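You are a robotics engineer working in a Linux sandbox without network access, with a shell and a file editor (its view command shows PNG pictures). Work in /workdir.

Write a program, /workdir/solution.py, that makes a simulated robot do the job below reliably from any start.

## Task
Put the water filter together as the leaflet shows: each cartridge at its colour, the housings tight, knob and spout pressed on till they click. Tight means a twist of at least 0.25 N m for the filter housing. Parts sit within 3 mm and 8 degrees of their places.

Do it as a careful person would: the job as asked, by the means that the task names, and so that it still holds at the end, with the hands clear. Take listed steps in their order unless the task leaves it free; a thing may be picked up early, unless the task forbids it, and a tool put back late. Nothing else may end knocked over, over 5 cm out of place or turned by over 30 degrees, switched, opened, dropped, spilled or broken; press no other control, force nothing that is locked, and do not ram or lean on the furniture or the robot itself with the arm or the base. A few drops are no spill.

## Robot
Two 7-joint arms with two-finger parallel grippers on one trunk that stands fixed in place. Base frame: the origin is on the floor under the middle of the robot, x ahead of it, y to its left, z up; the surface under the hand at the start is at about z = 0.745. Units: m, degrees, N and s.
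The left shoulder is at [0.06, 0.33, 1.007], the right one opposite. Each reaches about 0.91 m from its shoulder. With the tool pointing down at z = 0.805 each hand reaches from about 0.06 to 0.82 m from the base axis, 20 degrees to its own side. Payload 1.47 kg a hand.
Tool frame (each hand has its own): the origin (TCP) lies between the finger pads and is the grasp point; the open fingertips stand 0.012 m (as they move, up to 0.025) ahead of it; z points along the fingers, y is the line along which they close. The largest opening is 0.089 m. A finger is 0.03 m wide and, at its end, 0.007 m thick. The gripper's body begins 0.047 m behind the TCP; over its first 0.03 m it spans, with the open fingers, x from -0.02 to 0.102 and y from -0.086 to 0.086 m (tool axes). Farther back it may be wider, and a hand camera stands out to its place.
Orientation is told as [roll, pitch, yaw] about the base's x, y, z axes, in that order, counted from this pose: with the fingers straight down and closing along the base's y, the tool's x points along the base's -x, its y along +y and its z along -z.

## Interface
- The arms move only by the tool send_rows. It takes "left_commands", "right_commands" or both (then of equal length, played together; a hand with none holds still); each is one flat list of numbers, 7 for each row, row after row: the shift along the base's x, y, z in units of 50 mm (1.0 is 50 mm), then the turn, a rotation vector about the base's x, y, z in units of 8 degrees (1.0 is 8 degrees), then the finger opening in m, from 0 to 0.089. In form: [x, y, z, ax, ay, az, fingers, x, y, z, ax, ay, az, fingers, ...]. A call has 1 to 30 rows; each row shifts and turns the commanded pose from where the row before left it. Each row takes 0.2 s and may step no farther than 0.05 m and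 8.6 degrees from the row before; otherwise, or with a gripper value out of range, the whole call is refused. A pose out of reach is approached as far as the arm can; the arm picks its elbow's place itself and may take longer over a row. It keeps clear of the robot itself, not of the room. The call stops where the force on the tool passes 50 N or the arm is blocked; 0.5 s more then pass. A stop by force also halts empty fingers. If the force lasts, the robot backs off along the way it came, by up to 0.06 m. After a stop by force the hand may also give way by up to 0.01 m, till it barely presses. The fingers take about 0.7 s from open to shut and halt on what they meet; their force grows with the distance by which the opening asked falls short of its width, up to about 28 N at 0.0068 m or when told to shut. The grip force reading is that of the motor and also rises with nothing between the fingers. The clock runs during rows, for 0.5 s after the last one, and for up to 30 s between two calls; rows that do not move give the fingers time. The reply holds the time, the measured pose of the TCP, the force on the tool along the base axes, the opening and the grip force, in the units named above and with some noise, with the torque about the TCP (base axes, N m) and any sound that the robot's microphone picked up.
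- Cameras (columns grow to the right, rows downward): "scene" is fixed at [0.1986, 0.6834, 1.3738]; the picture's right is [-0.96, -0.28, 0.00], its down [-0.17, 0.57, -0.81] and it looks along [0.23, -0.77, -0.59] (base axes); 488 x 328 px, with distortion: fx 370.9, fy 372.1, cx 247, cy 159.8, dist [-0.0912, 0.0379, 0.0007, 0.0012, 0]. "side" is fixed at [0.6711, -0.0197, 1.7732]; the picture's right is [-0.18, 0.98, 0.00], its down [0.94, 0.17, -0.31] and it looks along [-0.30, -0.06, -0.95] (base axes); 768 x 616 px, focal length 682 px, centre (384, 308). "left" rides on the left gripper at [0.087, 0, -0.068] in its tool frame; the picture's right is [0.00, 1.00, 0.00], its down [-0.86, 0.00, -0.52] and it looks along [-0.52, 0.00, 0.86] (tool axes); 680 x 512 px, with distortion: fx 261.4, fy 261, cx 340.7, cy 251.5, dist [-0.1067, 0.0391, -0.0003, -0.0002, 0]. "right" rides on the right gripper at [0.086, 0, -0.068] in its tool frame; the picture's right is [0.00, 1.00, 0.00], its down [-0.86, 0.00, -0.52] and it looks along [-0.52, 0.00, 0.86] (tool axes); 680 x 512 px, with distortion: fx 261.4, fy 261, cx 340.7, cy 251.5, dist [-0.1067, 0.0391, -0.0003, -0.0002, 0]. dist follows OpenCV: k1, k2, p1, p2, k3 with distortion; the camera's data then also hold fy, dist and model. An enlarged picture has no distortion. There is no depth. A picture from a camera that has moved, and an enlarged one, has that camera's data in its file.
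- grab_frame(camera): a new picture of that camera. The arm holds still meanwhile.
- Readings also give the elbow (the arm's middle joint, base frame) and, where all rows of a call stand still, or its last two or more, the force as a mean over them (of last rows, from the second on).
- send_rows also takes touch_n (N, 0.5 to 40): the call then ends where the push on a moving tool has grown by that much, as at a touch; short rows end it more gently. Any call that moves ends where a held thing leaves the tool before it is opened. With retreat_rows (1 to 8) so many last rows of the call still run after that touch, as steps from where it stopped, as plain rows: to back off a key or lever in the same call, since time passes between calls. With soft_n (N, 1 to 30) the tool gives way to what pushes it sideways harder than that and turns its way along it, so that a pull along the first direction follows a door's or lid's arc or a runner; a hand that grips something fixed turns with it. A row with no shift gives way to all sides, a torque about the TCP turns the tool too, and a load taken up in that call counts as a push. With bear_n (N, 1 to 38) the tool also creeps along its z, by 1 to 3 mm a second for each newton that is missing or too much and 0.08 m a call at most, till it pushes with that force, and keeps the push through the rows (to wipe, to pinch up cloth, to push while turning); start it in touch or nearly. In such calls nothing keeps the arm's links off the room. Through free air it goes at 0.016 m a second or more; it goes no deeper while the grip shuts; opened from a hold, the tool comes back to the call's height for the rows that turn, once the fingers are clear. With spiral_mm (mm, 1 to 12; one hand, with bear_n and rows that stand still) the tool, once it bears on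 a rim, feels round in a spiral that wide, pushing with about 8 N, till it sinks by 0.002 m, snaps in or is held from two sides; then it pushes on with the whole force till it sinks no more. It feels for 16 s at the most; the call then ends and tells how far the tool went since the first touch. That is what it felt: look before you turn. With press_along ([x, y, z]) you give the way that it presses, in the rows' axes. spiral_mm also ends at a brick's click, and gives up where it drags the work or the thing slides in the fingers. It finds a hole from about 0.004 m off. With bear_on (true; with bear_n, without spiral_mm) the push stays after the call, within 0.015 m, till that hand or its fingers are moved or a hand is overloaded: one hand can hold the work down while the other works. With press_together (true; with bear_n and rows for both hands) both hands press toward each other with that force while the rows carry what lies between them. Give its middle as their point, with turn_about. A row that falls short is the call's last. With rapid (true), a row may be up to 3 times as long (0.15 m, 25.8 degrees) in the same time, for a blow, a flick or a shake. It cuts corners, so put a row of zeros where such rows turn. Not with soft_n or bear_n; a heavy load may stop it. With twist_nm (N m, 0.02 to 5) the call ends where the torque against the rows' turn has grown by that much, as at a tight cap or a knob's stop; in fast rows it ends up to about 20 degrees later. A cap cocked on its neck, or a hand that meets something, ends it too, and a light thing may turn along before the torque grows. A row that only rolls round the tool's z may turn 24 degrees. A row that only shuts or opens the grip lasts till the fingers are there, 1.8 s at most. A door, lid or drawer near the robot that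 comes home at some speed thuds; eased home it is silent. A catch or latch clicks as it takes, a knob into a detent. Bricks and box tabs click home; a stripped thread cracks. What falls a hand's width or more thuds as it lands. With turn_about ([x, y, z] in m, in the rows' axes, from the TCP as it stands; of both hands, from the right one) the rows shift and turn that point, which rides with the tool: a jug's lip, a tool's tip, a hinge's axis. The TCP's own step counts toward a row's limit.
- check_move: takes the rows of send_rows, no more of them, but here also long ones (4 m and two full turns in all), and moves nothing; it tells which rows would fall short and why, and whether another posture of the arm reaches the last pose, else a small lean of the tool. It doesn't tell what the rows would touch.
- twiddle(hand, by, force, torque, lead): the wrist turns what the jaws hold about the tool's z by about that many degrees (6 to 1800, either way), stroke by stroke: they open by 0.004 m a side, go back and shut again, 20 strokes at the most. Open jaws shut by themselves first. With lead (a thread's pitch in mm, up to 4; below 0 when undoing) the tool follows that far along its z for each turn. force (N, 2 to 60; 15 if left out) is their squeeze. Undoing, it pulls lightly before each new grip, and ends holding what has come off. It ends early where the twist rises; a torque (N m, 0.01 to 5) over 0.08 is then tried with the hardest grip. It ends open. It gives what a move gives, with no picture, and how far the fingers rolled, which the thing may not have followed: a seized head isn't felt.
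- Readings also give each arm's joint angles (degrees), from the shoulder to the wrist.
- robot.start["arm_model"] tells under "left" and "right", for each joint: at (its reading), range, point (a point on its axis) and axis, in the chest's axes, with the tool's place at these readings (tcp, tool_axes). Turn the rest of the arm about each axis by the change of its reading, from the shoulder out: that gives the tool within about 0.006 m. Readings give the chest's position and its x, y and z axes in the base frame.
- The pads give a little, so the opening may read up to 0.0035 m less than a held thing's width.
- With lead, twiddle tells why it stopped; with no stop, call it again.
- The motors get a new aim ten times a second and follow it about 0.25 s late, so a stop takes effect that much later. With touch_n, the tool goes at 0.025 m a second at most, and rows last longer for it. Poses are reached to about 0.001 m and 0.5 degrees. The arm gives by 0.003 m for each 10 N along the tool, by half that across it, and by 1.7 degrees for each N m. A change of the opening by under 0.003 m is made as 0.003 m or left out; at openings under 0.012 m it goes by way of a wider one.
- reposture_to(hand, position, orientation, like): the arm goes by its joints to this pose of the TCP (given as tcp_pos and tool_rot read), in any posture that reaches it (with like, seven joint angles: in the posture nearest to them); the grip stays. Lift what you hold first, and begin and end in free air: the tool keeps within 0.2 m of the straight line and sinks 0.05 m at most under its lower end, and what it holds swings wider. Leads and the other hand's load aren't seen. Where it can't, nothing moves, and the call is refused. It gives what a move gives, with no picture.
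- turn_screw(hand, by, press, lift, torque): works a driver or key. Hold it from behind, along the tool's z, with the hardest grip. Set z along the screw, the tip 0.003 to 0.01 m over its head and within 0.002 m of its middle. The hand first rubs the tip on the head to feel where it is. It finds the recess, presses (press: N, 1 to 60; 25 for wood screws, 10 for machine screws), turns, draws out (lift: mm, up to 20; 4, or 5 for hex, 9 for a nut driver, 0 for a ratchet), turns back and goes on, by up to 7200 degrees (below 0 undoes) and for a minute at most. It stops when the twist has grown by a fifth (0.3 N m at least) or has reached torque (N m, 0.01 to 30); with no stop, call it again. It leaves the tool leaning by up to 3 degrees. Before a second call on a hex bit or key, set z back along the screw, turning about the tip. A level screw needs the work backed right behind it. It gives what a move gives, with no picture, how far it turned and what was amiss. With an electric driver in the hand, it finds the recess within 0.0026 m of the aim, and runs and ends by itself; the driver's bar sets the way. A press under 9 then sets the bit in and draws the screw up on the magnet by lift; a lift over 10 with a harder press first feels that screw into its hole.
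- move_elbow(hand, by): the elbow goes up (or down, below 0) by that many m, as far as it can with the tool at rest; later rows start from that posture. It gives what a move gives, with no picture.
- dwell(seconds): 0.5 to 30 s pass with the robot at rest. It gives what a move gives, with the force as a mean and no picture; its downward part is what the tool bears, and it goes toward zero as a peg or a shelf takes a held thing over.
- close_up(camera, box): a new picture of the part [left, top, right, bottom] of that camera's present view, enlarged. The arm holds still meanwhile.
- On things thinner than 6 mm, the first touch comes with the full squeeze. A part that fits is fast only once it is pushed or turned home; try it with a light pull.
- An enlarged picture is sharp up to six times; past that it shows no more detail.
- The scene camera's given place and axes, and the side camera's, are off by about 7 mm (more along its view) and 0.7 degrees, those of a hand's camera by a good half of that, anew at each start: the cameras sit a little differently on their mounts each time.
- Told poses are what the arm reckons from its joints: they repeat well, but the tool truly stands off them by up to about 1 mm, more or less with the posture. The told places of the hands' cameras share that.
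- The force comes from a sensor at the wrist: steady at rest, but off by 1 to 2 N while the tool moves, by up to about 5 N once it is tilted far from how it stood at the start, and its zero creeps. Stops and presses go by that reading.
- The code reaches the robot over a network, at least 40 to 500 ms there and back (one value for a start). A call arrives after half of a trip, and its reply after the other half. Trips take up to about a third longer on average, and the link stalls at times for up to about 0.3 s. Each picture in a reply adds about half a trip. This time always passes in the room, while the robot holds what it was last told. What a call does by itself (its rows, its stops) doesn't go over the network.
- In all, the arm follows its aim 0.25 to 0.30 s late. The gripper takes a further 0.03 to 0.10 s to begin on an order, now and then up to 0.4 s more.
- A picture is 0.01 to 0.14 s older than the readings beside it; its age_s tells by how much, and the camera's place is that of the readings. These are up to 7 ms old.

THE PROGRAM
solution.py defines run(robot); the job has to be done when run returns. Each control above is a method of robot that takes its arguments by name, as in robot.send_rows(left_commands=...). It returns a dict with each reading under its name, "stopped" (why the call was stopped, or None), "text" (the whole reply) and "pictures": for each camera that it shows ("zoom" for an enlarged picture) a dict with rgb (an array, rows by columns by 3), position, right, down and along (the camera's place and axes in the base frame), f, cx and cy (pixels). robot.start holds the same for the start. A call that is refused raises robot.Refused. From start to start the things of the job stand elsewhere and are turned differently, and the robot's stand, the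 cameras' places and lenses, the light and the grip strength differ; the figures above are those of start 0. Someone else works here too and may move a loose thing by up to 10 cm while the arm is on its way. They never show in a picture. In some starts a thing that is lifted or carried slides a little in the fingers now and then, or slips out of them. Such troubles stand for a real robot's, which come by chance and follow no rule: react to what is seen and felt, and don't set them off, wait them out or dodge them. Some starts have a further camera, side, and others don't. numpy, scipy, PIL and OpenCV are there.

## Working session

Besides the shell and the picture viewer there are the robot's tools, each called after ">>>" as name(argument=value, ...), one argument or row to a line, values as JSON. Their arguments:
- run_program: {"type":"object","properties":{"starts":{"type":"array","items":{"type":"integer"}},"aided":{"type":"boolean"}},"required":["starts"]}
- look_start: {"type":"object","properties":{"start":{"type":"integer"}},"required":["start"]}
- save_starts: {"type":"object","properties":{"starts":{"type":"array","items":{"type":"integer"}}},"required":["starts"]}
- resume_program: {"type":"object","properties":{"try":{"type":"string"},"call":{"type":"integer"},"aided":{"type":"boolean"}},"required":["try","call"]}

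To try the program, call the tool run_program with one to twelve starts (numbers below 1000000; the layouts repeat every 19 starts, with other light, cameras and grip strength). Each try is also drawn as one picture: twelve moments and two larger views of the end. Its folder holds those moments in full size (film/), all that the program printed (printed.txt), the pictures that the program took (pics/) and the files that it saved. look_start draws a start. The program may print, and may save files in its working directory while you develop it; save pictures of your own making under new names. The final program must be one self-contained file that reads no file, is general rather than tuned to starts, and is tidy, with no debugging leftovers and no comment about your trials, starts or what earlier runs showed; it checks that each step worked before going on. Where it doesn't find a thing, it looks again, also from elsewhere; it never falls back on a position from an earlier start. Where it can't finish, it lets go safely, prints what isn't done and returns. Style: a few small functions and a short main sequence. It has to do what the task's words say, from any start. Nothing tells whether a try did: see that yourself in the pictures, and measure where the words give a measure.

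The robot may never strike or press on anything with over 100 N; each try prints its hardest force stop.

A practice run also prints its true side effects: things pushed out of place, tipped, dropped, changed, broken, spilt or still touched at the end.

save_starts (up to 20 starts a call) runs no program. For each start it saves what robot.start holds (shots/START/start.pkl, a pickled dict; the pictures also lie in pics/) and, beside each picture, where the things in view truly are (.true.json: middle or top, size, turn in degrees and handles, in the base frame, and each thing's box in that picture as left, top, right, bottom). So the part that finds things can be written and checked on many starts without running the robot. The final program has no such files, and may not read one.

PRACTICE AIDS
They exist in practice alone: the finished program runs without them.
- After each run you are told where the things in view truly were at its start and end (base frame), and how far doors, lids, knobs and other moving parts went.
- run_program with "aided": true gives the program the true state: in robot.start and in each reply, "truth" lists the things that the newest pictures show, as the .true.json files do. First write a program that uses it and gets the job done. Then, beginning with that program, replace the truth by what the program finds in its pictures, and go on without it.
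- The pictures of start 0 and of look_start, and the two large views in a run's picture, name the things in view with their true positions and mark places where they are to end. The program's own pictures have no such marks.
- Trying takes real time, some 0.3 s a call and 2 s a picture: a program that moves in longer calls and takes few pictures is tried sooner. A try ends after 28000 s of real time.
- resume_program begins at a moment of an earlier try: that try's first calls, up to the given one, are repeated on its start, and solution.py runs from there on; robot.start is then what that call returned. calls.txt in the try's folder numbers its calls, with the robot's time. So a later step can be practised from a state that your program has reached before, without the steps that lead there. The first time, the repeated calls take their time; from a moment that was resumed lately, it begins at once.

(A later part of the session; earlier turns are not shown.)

```bash
cd /workdir; cat src/*.py > solution.py; sed -n 1,520p solution.py
```

```text
"""Assembles the water filter: rings, cartridges, stoppers, housings, knob and spout.

The hand cameras find the parts by their colours and then fit the parts' outlines to the edges in the pictures.
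Each part is picked up, lined up over its seat by sight, lowered by feel and checked before the next one.
The main sequence is at the end of the file.
"""
from contextlib import suppress
from functools import cache, cached_property
from itertools import permutations, product
from operator import itemgetter

import cv2
import numpy as np
from scipy.spatial import cKDTree
from scipy.spatial.transform import Rotation

TABLE = 0.745
UP = np.array([0.0, 0.0, 1.0])


class Trouble(Exception):
    """A step did not work out."""


class Blocked(Trouble):
    """No hand has room to get at a thing."""


# ---------------------------------------------------------------- poses

def unit(v):
    return v / np.maximum(np.linalg.norm(v, axis=-1, keepdims=True), 1e-12)


def turn(vector):
    """The rotation matrix of a rotation vector."""
    return cv2.Rodrigues(np.asarray(vector, float))[0]


def euler(yaw=0.0, pitch=0.0, roll=0.0):
    return Rotation.from_euler("xyz", [roll, pitch, yaw], degrees=True).as_matrix()


def tool_axes(yaw=0.0, pitch=0.0, roll=0.0):
    return euler(yaw, pitch, roll) * [-1, 1, -1]


def heading(v):
    return np.degrees(np.arctan2(v[1], v[0]))


def angle(a, b):
    return np.degrees(np.arccos(np.clip(a @ b, -1, 1)))


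class Pose:
    """A place p and axes R; `pose @ other` chains poses and `pose(points)` maps points."""

    def __init__(self, p=(0, 0, 0), R=np.eye(3)):
        self.p, self.R = np.array(p, float), np.array(R, float)

    def __matmul__(self, other):
        return Pose(self(other.p), self.R @ other.R)

    def __call__(self, points):
        return np.asarray(points) @ self.R.T + self.p

    def __add__(self, shift):
        return Pose(self.p + shift, self.R)

    def inverse(self):
        return Pose(-self.p @ self.R, self.R.T)

    def nudged(self, step):
        """Shifted by step[:3] and turned by step[3:], in its own axes."""
        return self @ Pose(step[:3], turn(step[3:]))

    def back(self, distance):
        return self + -distance * self.axis

    @property
    def axis(self):
        return self.R[:, 2]


# ---------------------------------------------------------------- arms

REACH = 0.636      # from shoulder to wrist, a little short of a straight arm
CAMERA = Pose((0.0865, 0, -0.0683), np.transpose([[0, 1, 0], [-0.856, 0, -0.517], [-0.517, 0, 0.856]]))


def fingertip(opening):
    """How far the fingertips stand ahead of the TCP."""
    return np.sqrt(0.055 ** 2 - (opening / 2 - 0.009) ** 2) - 0.030


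class Arm:
    """One arm with its gripper and hand camera."""

    def __init__(self, robot, name):
        self.robot, self.name, self.side = robot, name, 1 if name == "left" else -1
        self.model = {key: np.array(value) for key, value in robot.start["arm_model"][name].items()}
        self.chest = np.array(robot.start["chest position"])
        self.shoulder = self.chest + self.model["point"][0]
        self.state, self.opening, self.clicks, self.visits = robot.start, 0.089, 0, []
        self.mount, self.doubt = CAMERA, 0.008      # the camera's pose on the tool and how far it may be off
        self.held, self.hold = None, None           # the thing in the fingers and its pose on the tool
        self.style, self.origin = None, None        # the grip used on it and the pose it was taken from
        self.swivel = np.radians(0 if name == "left" else 35)      # keeps the right elbow off the wall

    def read(self, key):
        return np.array(self.state[f"{self.name}_{key}"])

    @property
    def pose(self):
        return Pose(self.read("tcp_pos"), tool_axes(*self.read("tool_rot")[::-1]))

    def call(self, control, **arguments):
        try:
            self.state = getattr(self.robot, control)(**arguments)
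        except self.robot.Refused as refusal:
            raise Trouble(str(refusal)) from None
        self.clicks += any(word in str(self.state.get("heard")) for word in ("snap", "click"))
        return self.state["stopped"]

    def chain(self, joints):
        """The joints' points and axes and the tool's pose at these joint angles (radians)."""
        link, points, axes = Pose(self.chest), [], []
        for bend, point, axis in zip(joints - np.radians(self.model["at"]), self.model["point"], self.model["axis"]):
            points.append(link(point))
            axes.append(link.R @ axis)
            R = turn(axis * bend)
            link = link @ Pose(point - R @ point, R)
        return np.array(points), np.array(axes), link @ Pose(self.model["tcp"], self.model["tool_axes"].T)

    def stretch(self, pose):
        """The distance from shoulder to wrist that a tool pose needs."""
        x, y, z = pose.inverse()(self.shoulder)
        return np.hypot(np.hypot(x, y) - 0.076, z + 0.247)

    def bearings(self, pose):
        """The heading from shoulder to wrist at a tool pose, and how far the camera is turned from it."""
        bearing = heading(pose.back(0.2).p - self.shoulder)
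        return bearing, (heading(-pose.R[:, 0]) - bearing) % 360 - 180

    def solve(self, pose, joints):
        """Joint angles for a tool pose with the elbow at its swivel, starting from `joints`; or None."""
        for _ in range(60):
            points, axes, tool = self.chain(joints)
            line = unit(points[4] - points[0])
            left = unit(np.cross(UP, line))
            across = left * np.cos(self.swivel) - np.cross(line, left) * np.sin(self.swivel)
            error = np.r_[pose.p - tool.p, 0.3 * Rotation.from_matrix(pose.R @ tool.R.T).as_rotvec(),
                          0.3 * across @ (points[0] - points[3])]
            if np.abs(error).max() < 2e-4:
                joints = (joints + np.pi) % (2 * np.pi) - np.pi
                low, high = np.radians(self.model["range"].T + [[6], [-6]])
                return joints if np.all((low < joints) & (joints < high)) else None
            elbow = np.cross(axes, points[3] - points) * (np.arange(7) < 3)[:, None]
            wrist = np.cross(axes, points[4] - points) * (np.arange(7) < 4)[:, None]
            share = (points[3] - points[0]) @ line / np.linalg.norm(points[4] - points[0])
            J = np.c_[np.cross(axes, tool.p - points), 0.3 * axes, 0.3 * (elbow - share * wrist) @ across].T
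            step = J.T @ np.linalg.solve(J @ J.T + 2e-5 * np.eye(7), error)
            joints = joints + step * min(1, 0.5 / np.abs(step).max())
        return None

    def posture(self, pose):
        """The elbow-up joint angles for a tool pose, or None if it is out of reach."""
        if self.stretch(pose) > REACH + 0.004:
            return None
        bearing, roll = self.bearings(pose)
        guess = (-bearing, 0, 0, 105, 0, 65, roll) if self.side > 0 else (bearing - 120, -30, 120, 105, 30, 65, -roll)
        return self.solve(pose, np.radians(guess))

    def swing(self, pose, stages=1):
        """Goes through free air to a pose, by the joints; more stages keep the tool nearer the straight line."""
        start, first, last = self.pose, np.radians(self.read("joint angles")), self.posture(pose)
        if last is None:
            raise Trouble(f"the {self.name} arm does not reach {pose.p.round(2)}")
        for share in np.arange(1, stages + 1) / stages:
            like, axis = first + share * (last - first), unit(start.axis + share * (pose.axis - start.axis))
            R = self.chain(like)[2].R if share < 1 else pose.R
            angles = Rotation.from_matrix(turn(np.cross(R[:, 2], axis)) @ R * [-1, 1, -1]).as_euler("xyz", degrees=True)
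            try:
                self.call("reposture_to", hand=self.name, position=(start.p + share * (pose.p - start.p)).tolist(),
                          orientation=angles.tolist(), like=np.degrees(like).tolist())
            except Trouble:
                if stages > 1:
                    raise
                return self.swing(pose, 4)
            if self.state["stopped"]:
                raise Trouble(self.state["stopped"])

    def send(self, rows, **options):
        """Sends rows of shift (m) and turn (rad); returns why they were stopped, or None."""
        flat = [np.r_[np.array(row[:3]) / 0.05, np.degrees(row[3:]) / 8, self.opening] for row in rows]
        return self.call("send_rows", **{f"{self.name}_commands": np.ravel(flat).tolist()}, **options)

    def move(self, *poses, step=0.03, **options):
        """Goes from pose to pose in straight lines; returns why it was stopped, or None."""
        rows = []
        for start, end in zip((self.pose, *poses), poses):
            way = np.r_[end.p - start.p, Rotation.from_matrix(end.R @ start.R.T).as_rotvec()]
            count = int(max(np.linalg.norm(way[:3]) / step, np.linalg.norm(way[3:]) / 0.12)) + 1
            rows += [way / count] * count
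        for first in range(0, len(rows), 29):
            if self.send(rows[first:first + 29] + [np.zeros(6)], **options):
                break
        return self.state["stopped"]

    def go(self, *poses, **options):
        """A move that should meet nothing."""
        if self.move(*poses, **options):
            raise Trouble(self.state["stopped"])

    def expect(self, pose):
        if np.linalg.norm(pose.p - self.pose.p) > 0.004:
            raise Trouble(f"the {self.name} arm does not get to {pose.p.round(2)}")

    def settle(self, pose):
        """Goes to a pose nearby and corrects what is left of the error."""
        for _ in range(4):
            self.go(pose)
            self.expect(pose)
            if np.linalg.norm(pose.p - self.pose.p) < 3e-4 and np.abs(pose.R - self.pose.R).max() < 0.003:
                return

    def grip(self, opening):
        self.opening = float(np.clip(opening, 0, 0.089))
        self.send([np.zeros(6)])
        return float(self.read("opening"))

    def picture(self, zoom):
        if zoom == 1:
            return self.robot.grab_frame(camera=self.name)["pictures"][self.name]
        half = np.array(self.robot.start["pictures"][self.name]["rgb"].shape[1::-1]) / 2
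        box = np.r_[half - half / zoom, half + half / zoom].astype(int).tolist()
        return self.robot.close_up(camera=self.name, box=box)["pictures"]["zoom"]

    def look(self, zoom=2):
        """A view from the hand camera, with its middle enlarged; in poor light, the mean of several pictures."""
        first = self.picture(zoom)
        more = [self.picture(zoom)["rgb"] for _ in range(int(40 / max(3, np.median(first["rgb"]))) - 1)]
        return View(self, dict(first, rgb=np.mean([first["rgb"], *more], 0)))


# ---------------------------------------------------------------- pictures

def grid(*spans, step):
    """Points that fill a box, given as one (low, high) span for each axis."""
    ticks = [np.linspace(low, high, int(np.ceil((high - low) / step - 1e-6)) + 1) for low, high in spans]
    return np.stack(np.meshgrid(*ticks, indexing="ij"), -1).reshape(-1, len(spans))


# log(red / green), log(blue / green) and log(green), each less the table's
COLOURS = dict(table=(0, 0, 0), white=(0.16, 0.08, 0.2), grey=(0.15, 0.09, -0.45), black=(0.11, 0.1, -1.25),
               red=(0.8, 0.06, -0.6), orange=(0.48, -0.26, -0.35), tan=(0.29, -0.18, 0), brown=(0.34, 0.02, -0.8),
               blue=(-0.33, 0.58, -0.55), green=(-0.4, -0.21, -0.25), glass=(-0.05, 0.18, -0.4))


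class View:
    """A picture from a hand camera, with the state that the hand was in."""

    def __init__(self, arm, picture):
        self.arm, self.tool, self.opening = arm, arm.pose, float(arm.read("opening"))
        self.focal = np.array([picture["f"], picture.get("fy", picture["f"])])
        self.centre, self.radial = np.array([picture["cx"], picture["cy"]]), picture.get("dist", (0, 0))[:2]
        rgb = picture["rgb"].astype(np.float32)
        self.size = np.array(rgb.shape[1::-1])
        self.image = cv2.GaussianBlur(np.log(rgb + 4 + 0.15 * np.median(rgb)), (0, 0), 0.9)

    @property
    def camera(self):
        return self.tool @ self.arm.mount

    def project(self, points):
        local = self.camera.inverse()(points)
        flat = np.clip(local[..., :2] / np.maximum(local[..., 2:], 1e-3), -3, 3)
        square = (flat ** 2).sum(-1, keepdims=True)
        return flat * (1 + self.radial[0] * square + self.radial[1] * square ** 2) * self.focal + self.centre

    def sees(self, points):
        """Which points lie in the picture and not behind the gripper."""
        pixels, eye, margin = self.project(points), self.arm.mount.p, self.arm.doubt
        seen = np.all((pixels > 4) & (pixels < self.size - 5), -1)
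        way = self.tool.inverse()(points) - eye
        for x in (0.015, -0.015):
            share = (x - eye[0]) / np.minimum(way[..., 0], -1e-6)
            out = np.abs(eye[1] + share * way[..., 1]) - self.opening / 2
            back = fingertip(self.opening) - eye[2] - share * way[..., 2]
            finger = (back > -margin) & (out > -margin) & (out < 0.009 + 0.55 * back + margin)
            seen &= (share > 1) | ~(finger | (back > fingertip(self.opening) + 0.040))
        return seen

    @staticmethod
    def sample(image, pixels):
        return cv2.remap(image, pixels.astype(np.float32), None, cv2.INTER_LINEAR, borderMode=cv2.BORDER_REPLICATE)

    @cached_property
    def shares(self):
        """For each named colour, a picture of how well the pixels match it."""
        tint = self.image @ np.float32([[1, 0, 0], [-1, -1, 1], [0, 1, 0]])
        cloth = grid((0.3, 0.85), (-0.45, 0.5), (TABLE, TABLE), step=0.007)
        cloth = self.sample(tint, self.project(cloth[self.sees(cloth)])[None])[0]
        pallor = cloth[:, 0] + cloth[:, 1]
        tint = tint - np.median(cloth[pallor < np.percentile(pallor, 5) + 0.1], 0)
        odds = np.array([-(((tint - np.float32(colour)) / np.float32([0.08, 0.08, 0.45])) ** 2).sum(-1)
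                         for colour in COLOURS.values()])
        odds = np.exp(odds - odds.max(0))
        return dict(zip(COLOURS, odds / odds.sum(0)))

    def edges(self, points, tangents, reach):
        """Looks for edges within `reach` across an outline; gives their pixels, their normals and which were found."""
        pixels = self.project(points)
        normals = unit(self.project(points + 1e-4 * tangents) - pixels)[:, ::-1] * [1, -1]
        scale = self.focal[0] / np.median(self.camera.inverse()(points)[:, 2])
        width = max(2, round(reach * scale))
        steps = np.arange(-width - 2, width + 3)
        lines = pixels[:, None] + steps[:, None] * normals[:, None]
        profile = sum(self.sample(self.image, lines + side * normals[:, None, ::-1] * [1, -1]) for side in (-2, 0, 2))
        slope = np.linalg.norm(profile[:, 2:] - profile[:, :-2], axis=-1) / 3
        before, peak, after = slope[:, :-2], slope[:, 1:-1], slope[:, 2:]
        worth = np.sqrt(peak) * (peak > before) * (peak >= after) * (peak > 0.06) / (1 + (steps[2:-2] / width) ** 2)
        best = np.arange(len(points)), worth.argmax(1)
        offset = steps[2:-2][best[1]] + (after - before)[best] / (2 * np.abs(2 * peak - before - after)[best] + 1e-6)
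        return pixels + offset[:, None] * normals, normals / scale, worth[best] > 0


# ---------------------------------------------------------------- shapes

def circle(radius, z, x=0.0, y=0.0, start=0.0, end=2 * np.pi):
    angles = np.linspace(start, end, int(24 + 1500 * radius))
    return np.c_[x + radius * np.cos(angles), y + radius * np.sin(angles), z + 0 * angles]


def stroke(*corners, step=0.003):
    """Points along a line through these corners."""
    pieces = [np.linspace(a, b, int(np.linalg.norm(np.subtract(a, b)) / step) + 1, endpoint=False)
              for a, b in zip(corners, corners[1:])]
    return np.vstack(pieces + [corners[-1]])


def rectangle(x, y, z):
    return [stroke((x[i], y[0], z), (x[i], y[1], z)) for i in (0, 1)] + \
           [stroke((x[0], y[i], z), (x[1], y[i], z)) for i in (0, 1)]


def rod(radius, low, high, x=0.0, y=0.0):
    """An upright cylinder, as its two ends and its radius."""
    return x, y, low, x, y, high, radius


def hidden(points, eye, rods):
    """Which points lie behind one of the rods."""
    axes, lengths = unit(rods[:, 3:6] - rods[:, :3]), np.linalg.norm(rods[:, 3:6] - rods[:, :3], axis=1)
    start, way = points[:, None] - rods[:, :3], (eye - points)[:, None]
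    height, climb = (start * axes).sum(-1), (way * axes).sum(-1) + 1e-9
    first, last = np.clip(np.sort([(3e-4 - height) / climb, (lengths - 3e-4 - height) / climb], 0), 0, 1)
    start, way = start - height[..., None] * axes, way - climb[..., None] * axes
    nearest = np.clip(-(start * way).sum(-1) / (way * way).sum(-1), first, last)
    return np.any((first < last) & (np.linalg.norm(start + nearest[..., None] * way, axis=-1) < rods[:, 6] - 3e-4), 1)


def covered(points, eye, deck):
    """Which points lie beside a block and behind it; its top is this rectangle at height zero."""
    crossing = points + (eye - points) * points[:, 2:] / (points[:, 2:] - eye[2])
    low, high = np.transpose(deck)
    inside, through = (np.all((low < place[:, :2]) & (place[:, :2] < high), 1) for place in (points, crossing))
    return (points[:, 2] < 0) & through & ~inside


class Shape:
    """A kind of thing, with the ways it rests and its tilts after a fall.

    It is made of rods, sharp edges (lines), rounded top rims (brims) and maybe a flat top (deck).
    """
    round = True                                       # its turn about its own axis does not matter
    levels = TABLE, TABLE + 0.011, TABLE + 0.030       # it may rest on the table, the rings' rest or the manifold

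    def __init__(self, name, rods, lines, rests, tilts=(), brims=(), deck=None):
        self.name, self.rods, self.lines, self.rests = name, np.array(rods), lines, rests
        self.brims, self.deck = brims, deck
        self.length = self.rods[:, 5].max()
        self.tumbles = [Pose(R=euler(yaw, tilt)) @ Pose((0, 0, -self.length / 2))
                        for tilt in tilts for yaw in range(0, 360, 30 if tilt % 180 else 360)]

    @cached_property
    def cloud(self):
        """Points that fill the rods."""
        ends, radius = self.rods[:, :6].reshape(-1, 3), self.rods[:, 6].max()
        points = grid(*np.c_[ends.min(0) - radius, ends.max(0) + radius], step=0.003)
        return points[hidden(points, points + 1e-6, self.rods + [0, 0, -0.001, 0, 0, 0.001, 0.001])]

    def outline(self, eye):
        """Points and tangents of the edges and of the rods' contours, as seen from `eye`."""
        lines, facing = list(self.lines), np.arctan2(eye[1], eye[0])
        for radius, z in self.brims:      # seen from above, only the far side of a rounded rim makes an edge
            near = np.arccos(min(1, radius / np.hypot(*eye[:2]))) * (eye[2] > z)
            lines.append(circle(radius, z, start=facing + near, end=facing - near + 2 * np.pi))
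        for a, b, radius in zip(self.rods[:, :3], self.rods[:, 3:6], self.rods[:, 6]):
            across = np.cross(unit(b - a), eye - a)
            sine = min(1, radius / np.linalg.norm(across))
            toward, across = np.cross(unit(across), unit(b - a)) * sine, unit(across) * np.sqrt(1 - sine ** 2)
            if sine < 0.8 and np.linalg.norm(b - a) > 0.005:
                lines += [stroke(a, b) + radius * (toward + side * across) for side in (1, -1)]
        return np.vstack([(line[1:] + line[:-1]) / 2 for line in lines]), \
            unit(np.vstack([np.diff(line, axis=0) for line in lines]))


class Crook(Shape):
    """A shape that reaches out to one side, and has a stand of its own."""
    round = False
    levels = TABLE, TABLE + 0.010, TABLE + 0.030

    def outline(self, eye):
        """The outline with more points the farther out they lie, since those tell the heading."""
        points, tangents = super().outline(eye)
        chosen = np.repeat(np.arange(len(points)), np.maximum(1, points[:, 0] / 0.012).astype(int))[::2]
        return points[chosen], tangents[chosen]


class Thing:
    """A shape at a pose."""

    def __init__(self, shape, pose):
        self.shape, self.pose, self.support = shape, pose, 0.9      # the support that a good view should give

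    @property
    def rods(self):
        rods = self.shape.rods
        return np.c_[self.pose(rods[:, :3]), self.pose(rods[:, 3:6]), rods[:, 6]]

    @property
    def middle(self):
        return self.pose((0, 0, self.shape.length / 2))

    def is_at(self, pose):
        askew = np.linalg.norm(self.pose.R - pose.R, axis=0)[2 * self.shape.round:].max()
        return askew < 0.1 and np.linalg.norm(self.pose.p - pose.p) < 0.0045

    def match(self, view, reach, others=()):
        """Pairs the visible outline with edges in a picture; a list that is empty if too little is in sight."""
        points, tangents = self.shape.outline(self.pose.inverse()(view.camera.p))
        rods = np.vstack([thing.rods for thing in (self, *others)])
        seen = view.sees(self.pose(points)) & ~hidden(self.pose(points), view.camera.p, rods)
        for thing in others:
            if thing.shape.deck:
                seen &= ~covered(*map(thing.pose.inverse(), (self.pose(points), view.camera.p)), thing.shape.deck)
        if seen.sum() < 12:
            return []
        return [(view, points[seen], *view.edges(self.pose(points[seen]), tangents[seen] @ self.pose.R.T, reach))]

    def adjust(self, matches, frame, spread, tolerance):
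        """Brings the outline onto the matched edges; gives the share of it that then lies on them.

        `spread` tells how far the thing may shift along and turn about the axes of `frame`;
        six more numbers tell the same for the camera on its mount.
        """
        if not matches:
            return 0.0
        arm, start, spread = matches[0][0].arm, frame.inverse() @ self.pose, np.r_[spread, np.zeros(6)][:12]
        mount, free = arm.mount, np.eye(12)[spread > 0] * spread

        def misses(steps):
            self.pose, arm.mount = frame.nudged((steps @ free)[:6]) @ start, mount.nudged((steps @ free)[6:])
            return np.concatenate([np.where(found, ((view.project(self.pose(points)) - pixels) * normals).sum(1), 1)
                                   for view, points, pixels, normals, found in matches]) / tolerance

        steps = np.zeros(len(free))
        for _ in range(5):
            miss = misses(steps)
            slopes = np.transpose([(misses(steps + 1e-3 * step) - miss) / 1e-3 for step in np.eye(len(free))])
            weighted = 0.2 * slopes.T / (1 + miss ** 2)
            steps -= np.linalg.solve(weighted @ slopes + np.eye(len(free)), weighted @ miss + steps)
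        return np.mean(np.abs(misses(steps)) < 2)

    def fit(self, views, frame, spread, reach=0.003, others=()):
        """Matches and adjusts from coarse to fine."""
        fine = max(0.0007, 2 * np.linalg.norm(views[0].camera.p - self.pose.p) / views[0].focal[0])
        for reach in np.geomspace(max(reach, fine), fine, 4):
            support = self.adjust(sum((self.match(view, reach, others) for view in views), []), frame, spread, reach / 4)
        return support

    def search(self, views, frame, spread, others=(), starts=(), swing=12):
        """Fits from several starting poses, then from other headings and, while the fit is poor, from jogs."""
        arm, mount = views[0].arm, views[0].arm.mount

        def attempt(pose):
            self.pose = pose
            support = self.fit(views, frame, spread, 0.004, others)
            arm.mount = mount
            return support, self.pose

        results = [attempt(pose) for pose in (self.pose, *starts)]
        best, pose = max(results, key=itemgetter(0))
        if not self.shape.round:
            result = max((attempt(Pose(base.p, euler(yaw) @ base.R)) for base in {results[0][1], pose}
                          for yaw in range(-swing, swing + 1, 4)), key=itemgetter(0))
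            best, pose = result if result[0] > best + 0.05 else (best, pose)
        for jog in np.random.default_rng(0).normal(size=(40, 6)) * spread[:6]:
            if best < 0.7 and (result := attempt(frame.nudged(jog) @ frame.inverse() @ pose))[0] > best + 0.06:
                best, pose = result
        self.pose = pose
        return best


# ---------------------------------------------------------------- the parts
# A mark is (colours, inside, outside): these colours show at the level points `inside`, and less at `outside`.
# A rest is (the shape's pose, the yaws to try, its marks about that pose's foot).

def disc(z, outer, inner=0.0):
    points = grid((-outer, outer), (-outer, outer), (z, z), step=0.001)
    return points[np.abs(np.hypot(points[:, 0], points[:, 1]) - (outer + inner) / 2) <= (outer - inner) / 2]


def blob(colours, z, radius, hole=0.0):
    return colours, disc(z, radius, hole), disc(z, radius + 0.006, radius)


def patch(colours, z, x, y, rim=0.006):
```

```bash
cd /workdir; sed -n 520,860p solution.py
```

```text
def patch(colours, z, x, y, rim=0.006):
    points = grid((x[0] - rim, x[1] + rim), (y[0] - rim, y[1] + rim), (z, z), step=rim / 4)
    inside = np.all((points[:, :2] >= (x[0], y[0])) & (points[:, :2] <= (x[1], y[1])), 1)
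    return colours, points[inside], points[~inside]


def trail(colours, line, radius):
    points = grid(*np.c_[line.min(0) - 3 * radius, line.max(0) + 3 * radius][:2], (0, 0), step=0.002)
    gap = cKDTree(line).query(points)[0]
    return colours, points[gap < radius], points[(radius < gap) & (gap < 2.5 * radius)]


def upright(z, *marks, yaws=(0,)):
    return Pose((0, 0, z)), yaws, marks


def lying(length, radius, *marks):
    return [(Pose((-length / 2, 0, TABLE + radius), euler(pitch=90)), range(yaw, yaw + 180, 6), marks) for yaw in (0, 180)]


def cartridge(name, side, top):
    return Shape(name, [rod(0.017, 0, 0.095)], [circle(radius, z) for radius in (0.017, 0.0079) for z in (0, 0.095)],
                 [upright(TABLE, blob(top, 0.095, 0.017), blob(side, 0.05, 0.017), blob(side, 0.01, 0.017)),
                  lying(0.095, 0.017, patch(top, 0.003, (-0.047, 0.047), (-0.017, 0.017)))[0]])


PALE = "white grey"
BOSSES, KNOB_PIN, SPOUT_PIN = ((0, 0.085), (0, 0), (0, -0.085)), (-0.026, -0.163), (0.024, -0.163)
DECK = (-0.05, 0.05), (-0.195, 0.125)
POSTS = [(0.0195, 0, 0.0117, *boss) for boss in BOSSES] + [(0.006, 0.0117, 0.0282, *boss) for boss in BOSSES] + \
        [(0.004, 0, 0.0102, *KNOB_PIN), (0.005, 0, 0.014, *SPOUT_PIN)]
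MANIFOLD = Shape(
    "manifold", [rod(*post) for post in POSTS],
    [circle(radius, top, x, y) for radius, _, top, x, y in POSTS] +
    [line for _, y in BOSSES for line in rectangle((-0.044, -0.030), (y - 0.025, y + 0.025), 0)],
    [upright(TABLE + 0.030, patch(PALE, 0, *DECK),
             ("blue glass", *(np.vstack([points + (*boss, 0) for boss in BOSSES]) for points in blob("", 0.024, 0.007)[1:])),
             yaws=range(-90, 90, 2))], deck=DECK)
RING = Shape("ring", [rod(0.0275, 0, 0.004)], [circle(0.0275, 0), circle(0.0275, 0.004), circle(0.0215, 0.004)],
             [upright(z, blob("red", 0.002, 0.0275, 0.0215), ("red", disc(0.002, 0.0275, 0.0215), disc(0.002, 0.018)))
              for z in Shape.levels], tilts=(0, 12, 24))
CARTRIDGES = {"white": cartridge("sediment cartridge", PALE, PALE),
              "black": cartridge("carbon cartridge", "black", "black grey"),
              "orange": cartridge("ceramic cartridge", "orange", "orange tan")}
STOPPER = Shape("stopper", [rod(0.006, 0, 0.007), rod(0.0192, 0.007, 0.0097), rod(0.007, 0.0097, 0.0233)],
                [circle(0.006, 0.0005), circle(0.006, 0.007), circle(0.0192, 0.007), circle(0.0192, 0.0097),
                 circle(0.017, 0.0123), circle(0.007, 0.0123), circle(0.007, 0.0233)],
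                [upright(z, blob("blue", 0.01, 0.019)) for z in Shape.levels[::2]], tilts=(0, 29, 135, 180))
HOUSING = Shape("housing", [rod(0.0272, 0, 0.0126), rod(0.0244, 0.0126, 0.1382)],
                [circle(0.0272, 0), circle(0.0272, 0.0126), circle(0.0245, 0.1226)],
                [upright(TABLE, blob(PALE, 0.138, 0.0245), blob("glass", 0.07, 0.024), blob("glass " + PALE, 0.008, 0.027)),
                 *lying(0.14, 0.026, patch("glass", 0, (-0.056, 0.05), (-0.023, 0.023)),
                        patch(PALE, 0.012, (0.052, 0.07), (-0.022, 0.022)),
                        patch(PALE, 0.012, (-0.07, -0.058), (-0.024, 0.024)))], brims=[(0.0246, 0.1382)])
KNOB = Shape("knob", [rod(0.013, 0, 0.018)], [circle(0.0045, 0), circle(0.013, 0), circle(0.013, 0.018), circle(0.011, 0.02)],
             [upright(z, blob("green", 0.012, 0.013)) for z in Shape.levels[::2]], tilts=(0, 45, 90, 135, 180))
PIPE = [(0, 0, 0.025)] + [(0.03 - 0.03 * np.cos(a), 0, 0.124 + 0.03 * np.sin(a)) for a in np.linspace(0, np.pi, 9)] + \
       [(0.06, 0, 0.117)]
FLAT = [Pose((0, 0, 0), euler(roll=roll)) @ Pose((-0.02, 0, -0.077)) for roll in (90, -90)]
SPOUT = Crook("spout", [rod(0.0106, 0, 0.025)] + [(*a, *b, 0.006) for a, b in zip(PIPE, PIPE[1:])],
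              [circle(0.0106, 0), circle(0.0106, 0.025), circle(0.006, 0.117, 0.06)],
              [(Pose((0, 0, TABLE + 0.010), euler(pitch=2)), range(yaw, yaw + 30, 3),
                [patch(PALE, -0.005, (-0.029, 0.056), (-0.033, 0.033))]) for yaw in range(0, 360, 30)] +
              [(pose + (TABLE + 0.007) * UP, range(0, 360, 4), [trail(PALE + " black", pose(stroke((0, 0, 0), *PIPE)), 0.006)])
               for pose in FLAT])
BOARD = [(0, -0.21, 0), (0.19, -0.21, 0.265), (0.19, 0.21, 0.265), (0, 0.21, 0)]
LEAFLET = Shape("leaflet", [rod(0.001, 0, 0.001)], [stroke(BOARD[i - 1], BOARD[i], step=0.01) for i in (0, 1, 3)],
                [upright(TABLE, (PALE, grid((0, 0.14), (-0.21, 0.21), (0, 0), step=0.004), np.vstack(
                    [grid(x, y, (0, 0), step=0.004) for x, y in (((-0.012, 0), (-0.21, 0.21)), ((0, 0.02), (0.21, 0.25)),
                                                                 ((0, 0.02), (-0.25, -0.21)))])), yaws=range(-30, 30, 2))])


def plane(views, colours, xs, ys, z):
    """A map of how much these colours show at a level plane, as a mean over the views."""
    points = np.dstack(np.meshgrid(xs, ys, z, indexing="ij"))
    seen = [view.sees(points) for view in views]
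    shares = [view.sample(sum(view.shares[name] for name in colours.split()), view.project(points)) for view in views]
    return np.float32(np.sum(np.multiply(seen, shares), 0) / np.maximum(np.sum(seen, 0), 1))


def scan(views, shape, low, high, step, count=1, apart=0.025):
    """The best matches of a shape's marks between two corners, as (score, thing), best first."""
    found = []
    for rest, yaws, marks in shape.rests:
        rim = int(max(np.hypot(*points[:, :2].T).max() for _, _, points in marks) / step) + 2
        xs, ys = (np.arange(low[i] - rim * step, high[i] + rim * step, step) for i in (0, 1))
        scores, bins = 1, (np.arange(-rim, rim + 2) - 0.5) * step
        for colours, *sides in marks:
            picture = plane(views, colours, xs, ys, rest.p[2] + sides[0][0, 2])
            kernels = [np.subtract(*(np.histogram2d(*(side @ euler(yaw).T)[:, :2].T, bins)[0] / len(side) for side in sides))
                       for yaw in yaws]
            scores *= np.clip([cv2.filter2D(picture, -1, kernel)[rim:-rim, rim:-rim] for kernel in kernels], 0.01, 1)
        best = scores.max(0) ** (1 / len(marks))
        for _ in range(count):
            i, j = np.unravel_index(best.argmax(), best.shape)
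            pose = Pose((xs[i + rim], ys[j + rim], 0), euler(yaws[scores[:, i, j].argmax()])) @ rest
            found.append((best[i, j], Thing(shape, pose)))
            cv2.circle(best, (j, i), int(apart / step), -1, -1)
    return sorted(found, key=lambda pair: -pair[0])


# ---------------------------------------------------------------- the bench

KIT = {RING: 3, STOPPER: 3, HOUSING: 3, KNOB: 1, SPOUT: 1, **{shape: 1 for shape in list(CARTRIDGES.values())[::-1]}}
ON_TABLE = (0.003, 0.003, 0, 0, 0, 0.05)                  # how a thing on the table may differ from a first guess
FREE = (0.004, 0.004, 0.004, 0.1, 0.1, 0.1, 0.001)        # the same for one that may have fallen


def likely(views, candidates):
    """Fits the candidates of a scan to the edges in the views; gives them as (support, thing), best first."""
    ranked = [(score, thing.fit(views, Pose(thing.middle), ON_TABLE, 0.005), thing)
              for score, thing in candidates if score > 0.15]
    return [(support, thing) for _, support, thing in sorted(ranked, key=lambda r: -r[0] * r[1] ** 2)]


def leaflet_clouds(views, low):
    """Points on each leaflet that leans at the back of the table."""
    board = grid((0, 1), (-0.21, 0.21), step=0.015) @ [np.subtract(BOARD[1], BOARD[0]), (0, 1, 0)]
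    for score, leaflet in scan(views, LEAFLET, low, (0.93, 0.75), 0.004, 2, apart=0.35):
        if score > 0.55:
            leaflet.fit(views, leaflet.pose, (0.005, 0.01, 0, 0, 0, 0.03), reach=0.015)
            yield leaflet.pose(board)


def gaps(thing, other):
    """How far the points that fill a thing are from another."""
    return cKDTree(other.pose(other.shape.cloud)).query(thing.pose(thing.shape.cloud))[0]


def overlaps(thing, others):
    """Whether one of the others takes up the same room."""
    return any(np.mean(gaps(thing, other) < 0.003) > 0.08 for other in others)


def repeats(thing, others):
    """Whether one of the others is the same thing."""
    return any(other.shape is thing.shape and np.linalg.norm(other.middle - thing.middle) < 0.02 for other in others)


@cache
def gripper_cloud(opening):
    """Points that fill the gripper, its camera and the wrist, in the tool frame."""
    tip, half = fingertip(opening), opening / 2
    finger = np.vstack([grid((-0.015, 0.015), (half, half + 0.007), (tip - 0.009, tip), step=0.006),
                        grid((-0.015, 0.015), (half, half + 0.013), (tip - 0.039, tip - 0.009), step=0.008),
                        stroke((0, half + 0.020, tip - 0.040), (0, half + 0.046, -0.062), step=0.006),
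                        grid((-0.007, 0.007), (half + 0.030, half + 0.046), (-0.080, -0.060), step=0.008)])
    body = grid((-0.037, 0.037), (-0.051, 0.051), (-0.156, -0.046), step=0.015)
    body[:, 0] *= np.interp(body[:, 2], (-0.156, -0.046), (1, 0.68))
    return np.vstack([finger, finger * [1, -1, 1], body,
                      grid((-0.056, -0.03), (-0.018, 0.018), (-0.12, -0.08), step=0.014),
                      grid((0.073, 0.108), (-0.013, 0.013), (-0.097, -0.064), step=0.013),
                      stroke((0.09, 0, -0.097), (0.04, 0, -0.15), step=0.01),
                      *(circle(0.05, z)[::4] for z in np.arange(-0.29, -0.15, 0.02))])


class Bench:
    """The table with all that is on it, and the two arms that work there."""

    def __init__(self, robot):
        self.arms = Arm(robot, "left"), Arm(robot, "right")
        self.manifold, self.loose, self.fitted = None, [], []
        self.corner, self.wall, self.clutter = None, -0.35, np.zeros((0, 3))

    def survey(self, attempt):
        """Pictures of the whole table, from three places with each hand; other places at each attempt."""
        views, shift = [], 0.01 * attempt * euler(150 * attempt)[0]
        for arm in self.arms:
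            self.rise(arm)
            arm.grip(0.012)
        for x, y, apart, z, yaw, pitch in ((0.60, 0, 0.20, 1.09, 180, 15), (0.54, 0.24, 0.28, 1.09, 180, 15),
                                           (0.40, 0, 0.17, 1.11, 20, 0)):
            for arm in sorted(self.arms, key=lambda arm: arm.side * (arm.pose.p[1] - y)):
                arm.swing(Pose((x, y + arm.side * apart, z), tool_axes(arm.side * yaw, pitch)) + shift)
                arm.go(arm.pose)
            views += [arm.look(1) for arm in self.arms]
        return views

    def find_edges(self, views):
        """Finds the table's front edge and the wall beside its right edge."""
        xs, ys = np.arange(0.2, 1.0, 0.004), np.arange(-0.7, 0.7, 0.004)
        cloth = plane(views, "table", xs, ys, TABLE) > 0.4
        self.corner = np.array([xs[np.argmax(cloth.mean(1) > 0.2)], ys[np.argmax(cloth.mean(0) > 0.2)]])
        self.wall = self.corner[1] - 0.03

    def missing(self, shape):
        return KIT[shape] - sum(thing.shape is shape for thing in self.others())

    def in_reach(self, thing):
        return any(np.hypot(*(thing.middle - arm.shoulder)[:2]) < 0.81 for arm in self.arms)

    def take_stock(self, views, wanted=None):
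        """Finds the parts that are not fitted yet and what else is there; looks closely at the wanted kind and the spout."""
        self.find_edges(views)
        doubtful, visited, self.loose = [thing for thing in self.loose if thing.shape in (wanted, SPOUT)], [], []
        for shape in filter(self.missing, KIT):
            found = scan(views, shape, self.corner, (0.88, 0.55), 0.003, KIT[shape] + 3)
            for support, thing in likely(views, [pair for pair in found if self.in_reach(pair[1])]):
                if shape in (wanted, SPOUT):
                    doubtful.append(thing)
                elif self.missing(shape) and support > 0.35 and not overlaps(thing, self.loose + self.fitted):
                    self.loose.append(thing)
        for thing in doubtful:
            if self.missing(thing.shape) and len(visited) < 8 and not repeats(thing, self.others() + visited):
                visited.append(Thing(thing.shape, thing.pose))
                if self.examine(thing) and not repeats(thing, self.others()):
                    self.loose.append(thing)
        self.map_clutter(views)

    def map_clutter(self, views):
        """Notes whatever else is in the way: what all views show to stand on the table, and the leaflets."""
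        xs, ys = np.arange(self.corner[0] + 0.012, 1.0, 0.004), np.arange(self.corner[1] + 0.012, 0.7, 0.004)
        known = cKDTree(np.vstack([thing.pose(thing.shape.cloud) for thing in self.others()]))
        clouds, filled = [], np.ones((len(xs), len(ys)), bool)
        for z in TABLE + np.arange(0.008, 0.2, 0.008):
            colours = "black red orange tan brown blue" + " white grey" * int(z < TABLE + 0.01)
            filled = (plane(views, colours, xs, ys, z) > 0.8) & (cv2.dilate(np.uint8(filled), None) > 0)
            points = np.dstack(np.meshgrid(xs, ys, z, indexing="ij"))
            filled[filled] = known.query(points[filled], distance_upper_bound=0.012)[0] > 1
            clouds.append(points[filled])
        self.clutter = np.vstack([*clouds, self.manifold.pose(grid(*DECK, (-0.028, 0), step=0.005)),
                                  *leaflet_clouds(views, (self.manifold.pose.p[0] + 0.07, ys[0]))])

    def others(self, *apart):
        return [thing for thing in (self.manifold, *self.loose, *self.fitted) if thing not in apart]

    def obstacles(self, *apart):
        """Points that fill everything on the table but these things."""
        return np.vstack([self.clutter] + [thing.pose(thing.shape.cloud) for thing in self.others(*apart)])

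    def way_up(self, arm, pose, load=None):
        """The poses that lead from this one to where the arm can swing freely with its load."""
        load, way = load or arm.held, [pose]
        while way[-1].p[2] < max(1.05, 0.97 + (load.shape.length if load else 0)):
            pose = way[-1] + 0.025 * UP
            while arm.stretch(pose) > REACH:
                pose += 0.004 * unit((arm.shoulder - pose.p) * [1, 1, 0])
            way.append(pose)
        return way + [way[-1] + (0, max(0, self.wall + 0.17 - way[-1].p[1]), 0)]

    def rise(self, arm):
        way = self.way_up(arm, arm.pose)
        if np.linalg.norm(way[-1].p - way[0].p) > 0.01:
            arm.go(*way[1:])

    def travel(self, arm, pose):
        """Goes to a pose by way of the free air above the table, feeling for anything in the way down."""
        self.rise(arm)
        way = self.way_up(arm, pose)
        arm.swing(way[-1])
        arm.go(*way[-2::-1], touch_n=10)
        arm.expect(pose)

    def forget_clicks(self):
        for arm in self.arms:
            arm.clicks = 0

    def partner(self, arm):
        return self.arms[arm is self.arms[0]]

    def parking(self, arm):
        return Pose((0.28, 0.42 if arm.side > 0 else self.wall + 0.18, 1.12), tool_axes(arm.side * 70))

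    def make_room(self, worker):
        """Parks the other arm out of the way."""
        arm = self.partner(worker)
        if np.linalg.norm(arm.pose.p - self.parking(arm).p) > 0.02:
            self.travel(arm, self.parking(arm))

    def look_round(self, point, zoom):
        """Two enlarged views of a point from well above it, from either side."""
        arm, views = self.arms[int(point[1] < 0)], []
        self.make_room(arm)
        for yaw in (55, -55):
            R = tool_axes(heading(point - arm.shoulder) + yaw)
            pose = self.way_up(arm, Pose(point + 0.13 * R[:, 0], R))[-1]
            camera = pose @ arm.mount
            self.travel(arm, Pose(pose.p, turn(np.cross(camera.axis, unit(point - camera.p))) @ R))
            arm.go(arm.pose)
            views.append(arm.look(zoom))
        return views

    def examine(self, thing):
        """Finds from close views how a part truly lies, upright or not; tells whether it is there."""
        shape, middle, top = thing.shape, thing.middle, thing.pose(thing.shape.cloud)[:, 2].max()
        views = self.look_round(np.r_[middle[:2], top], 4 if shape.length < 0.05 else 2.5)
        found = [seen for _, seen in scan(views, shape, middle - 0.03, middle + 0.03, 0.002)]
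        starts = [seen.pose for seen in found] + [tumble + found[0].middle for tumble in shape.tumbles]
        thing.support = thing.search(views, Pose(found[0].middle), FREE, self.others(thing), starts, swing=180)
        gap = min(thing.pose(np.vstack(shape.lines))[:, 2].min() - shape.levels, key=abs)
        if -0.008 < gap < 0.003:
            thing.pose += -gap * UP
        return thing.support > 0.52

    def calibrate(self, arm):
        """Finds how the camera truly sits on the hand, from views of the manifold all round."""
        self.make_room(arm)
        views, matches = [], []
        for yaw, aside, height in ((45, 0, 0.19), (135, 0.11, 0.25), (225, 0, 0.19), (315, 0.11, 0.21)):
            middle = self.manifold.pose((0, arm.side * aside - 0.01, 0))
            R = tool_axes(heading(middle - arm.shoulder) + arm.side * yaw)
            arm.swing(self.way_up(arm, Pose(middle + 0.03 * R[:, 0] + height * UP, R))[-1])
            arm.go(arm.pose + (middle[2] + height - arm.pose.p[2]) * UP)
            views.append(arm.look())
            _, seen = scan(views[-1:], MANIFOLD, self.manifold.pose.p - 0.02, self.manifold.pose.p + 0.02, 0.002)[0]
            seen.fit(views[-1:], seen.pose, (0.005, 0.005, 0.005, 0.005, 0.005, 0.03), 0.005, self.loose)
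            matches += seen.match(views[-1], 0.001, self.loose)
            self.rise(arm)
        spread = (0.005, 0.005, 0, 0, 0, 0.03, 0.005, 0.005, 0.005, 0.008, 0.008, 0.008)
        for tolerance in (0.01, 0.003, 0.001):
            self.manifold.adjust(matches, self.manifold.pose, spread, tolerance)
        if self.manifold.fit(views, self.manifold.pose, spread, 0.001, self.loose) < 0.4:
            raise Trouble(f"the {arm.name} camera does not show the manifold clearly")
        arm.doubt = 0.003


# ---------------------------------------------------------------- choosing grasps

class Grip:
    """A way to hold a shape: a point on it, at or `depth` behind the fingertips, and their gap when shut and when open."""

    def __init__(self, point, width, opening, lean=0, spin=0, aside=0.0, depth=0.0):
        way = np.sign(np.cos(np.radians(lean)))
        slant = 0 if depth else way * np.sin(np.radians(lean))
        tips = Pose((-0.02 * slant, aside, fingertip(width) - depth), tool_axes(spin, lean).T)
        self.width, self.opening, self.from_top = width, opening, abs(lean) < 45
        self.hold = tips @ Pose(-0.007 * way * abs(slant) * UP - point)      # the shape's pose on the tool


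LEANS, SIDEWAYS = (0, -12, 12, -24, 24), (90, -90, 75, -75, 105, -105)
GRIPS = {RING: [Grip((0, 0, 0.0003), 0.011, 0.020, aside=0.0216)],
         STOPPER: [Grip((0, 0, 0.0145), 0.014, 0.034, lean) for lean in LEANS] +
                  [Grip((0, 0, 0.006), 0.012, 0.030, lean) for lean in (180, 168, -168)] +
                  [Grip((0, 0, 0.008), 0.038, 0.054, lean, depth=0.005) for lean in (155, -155, 130, -130, 105, -105)],
         HOUSING: [Grip((0, 0, 0.117), 0.049, 0.068, lean) for lean in LEANS] +
                  [Grip((0, 0, 0.062), 0.048, 0.064, lean, depth=0.008) for lean in SIDEWAYS],
         KNOB: [Grip((0, 0, z), 0.026, 0.044, lean) for z in (0.005, 0.011) for lean in LEANS] +
               [Grip((0, 0, 0.007), 0.026, 0.044, 180 + lean) for lean in LEANS] +
               [Grip((0, 0, -0.008), 0.026, 0.044, lean, depth=0.006) for lean in (90, -90)],
         SPOUT: [Grip((0.03, 0, 0.103), 0.072, 0.089, lean, spin) for lean in LEANS for spin in (90, 270)] +
                [Grip((0, 0, z), width, 0.040, lean, spin, depth=0.005) for z, width in ((0.055, 0.012), (0.0125, 0.021))
```

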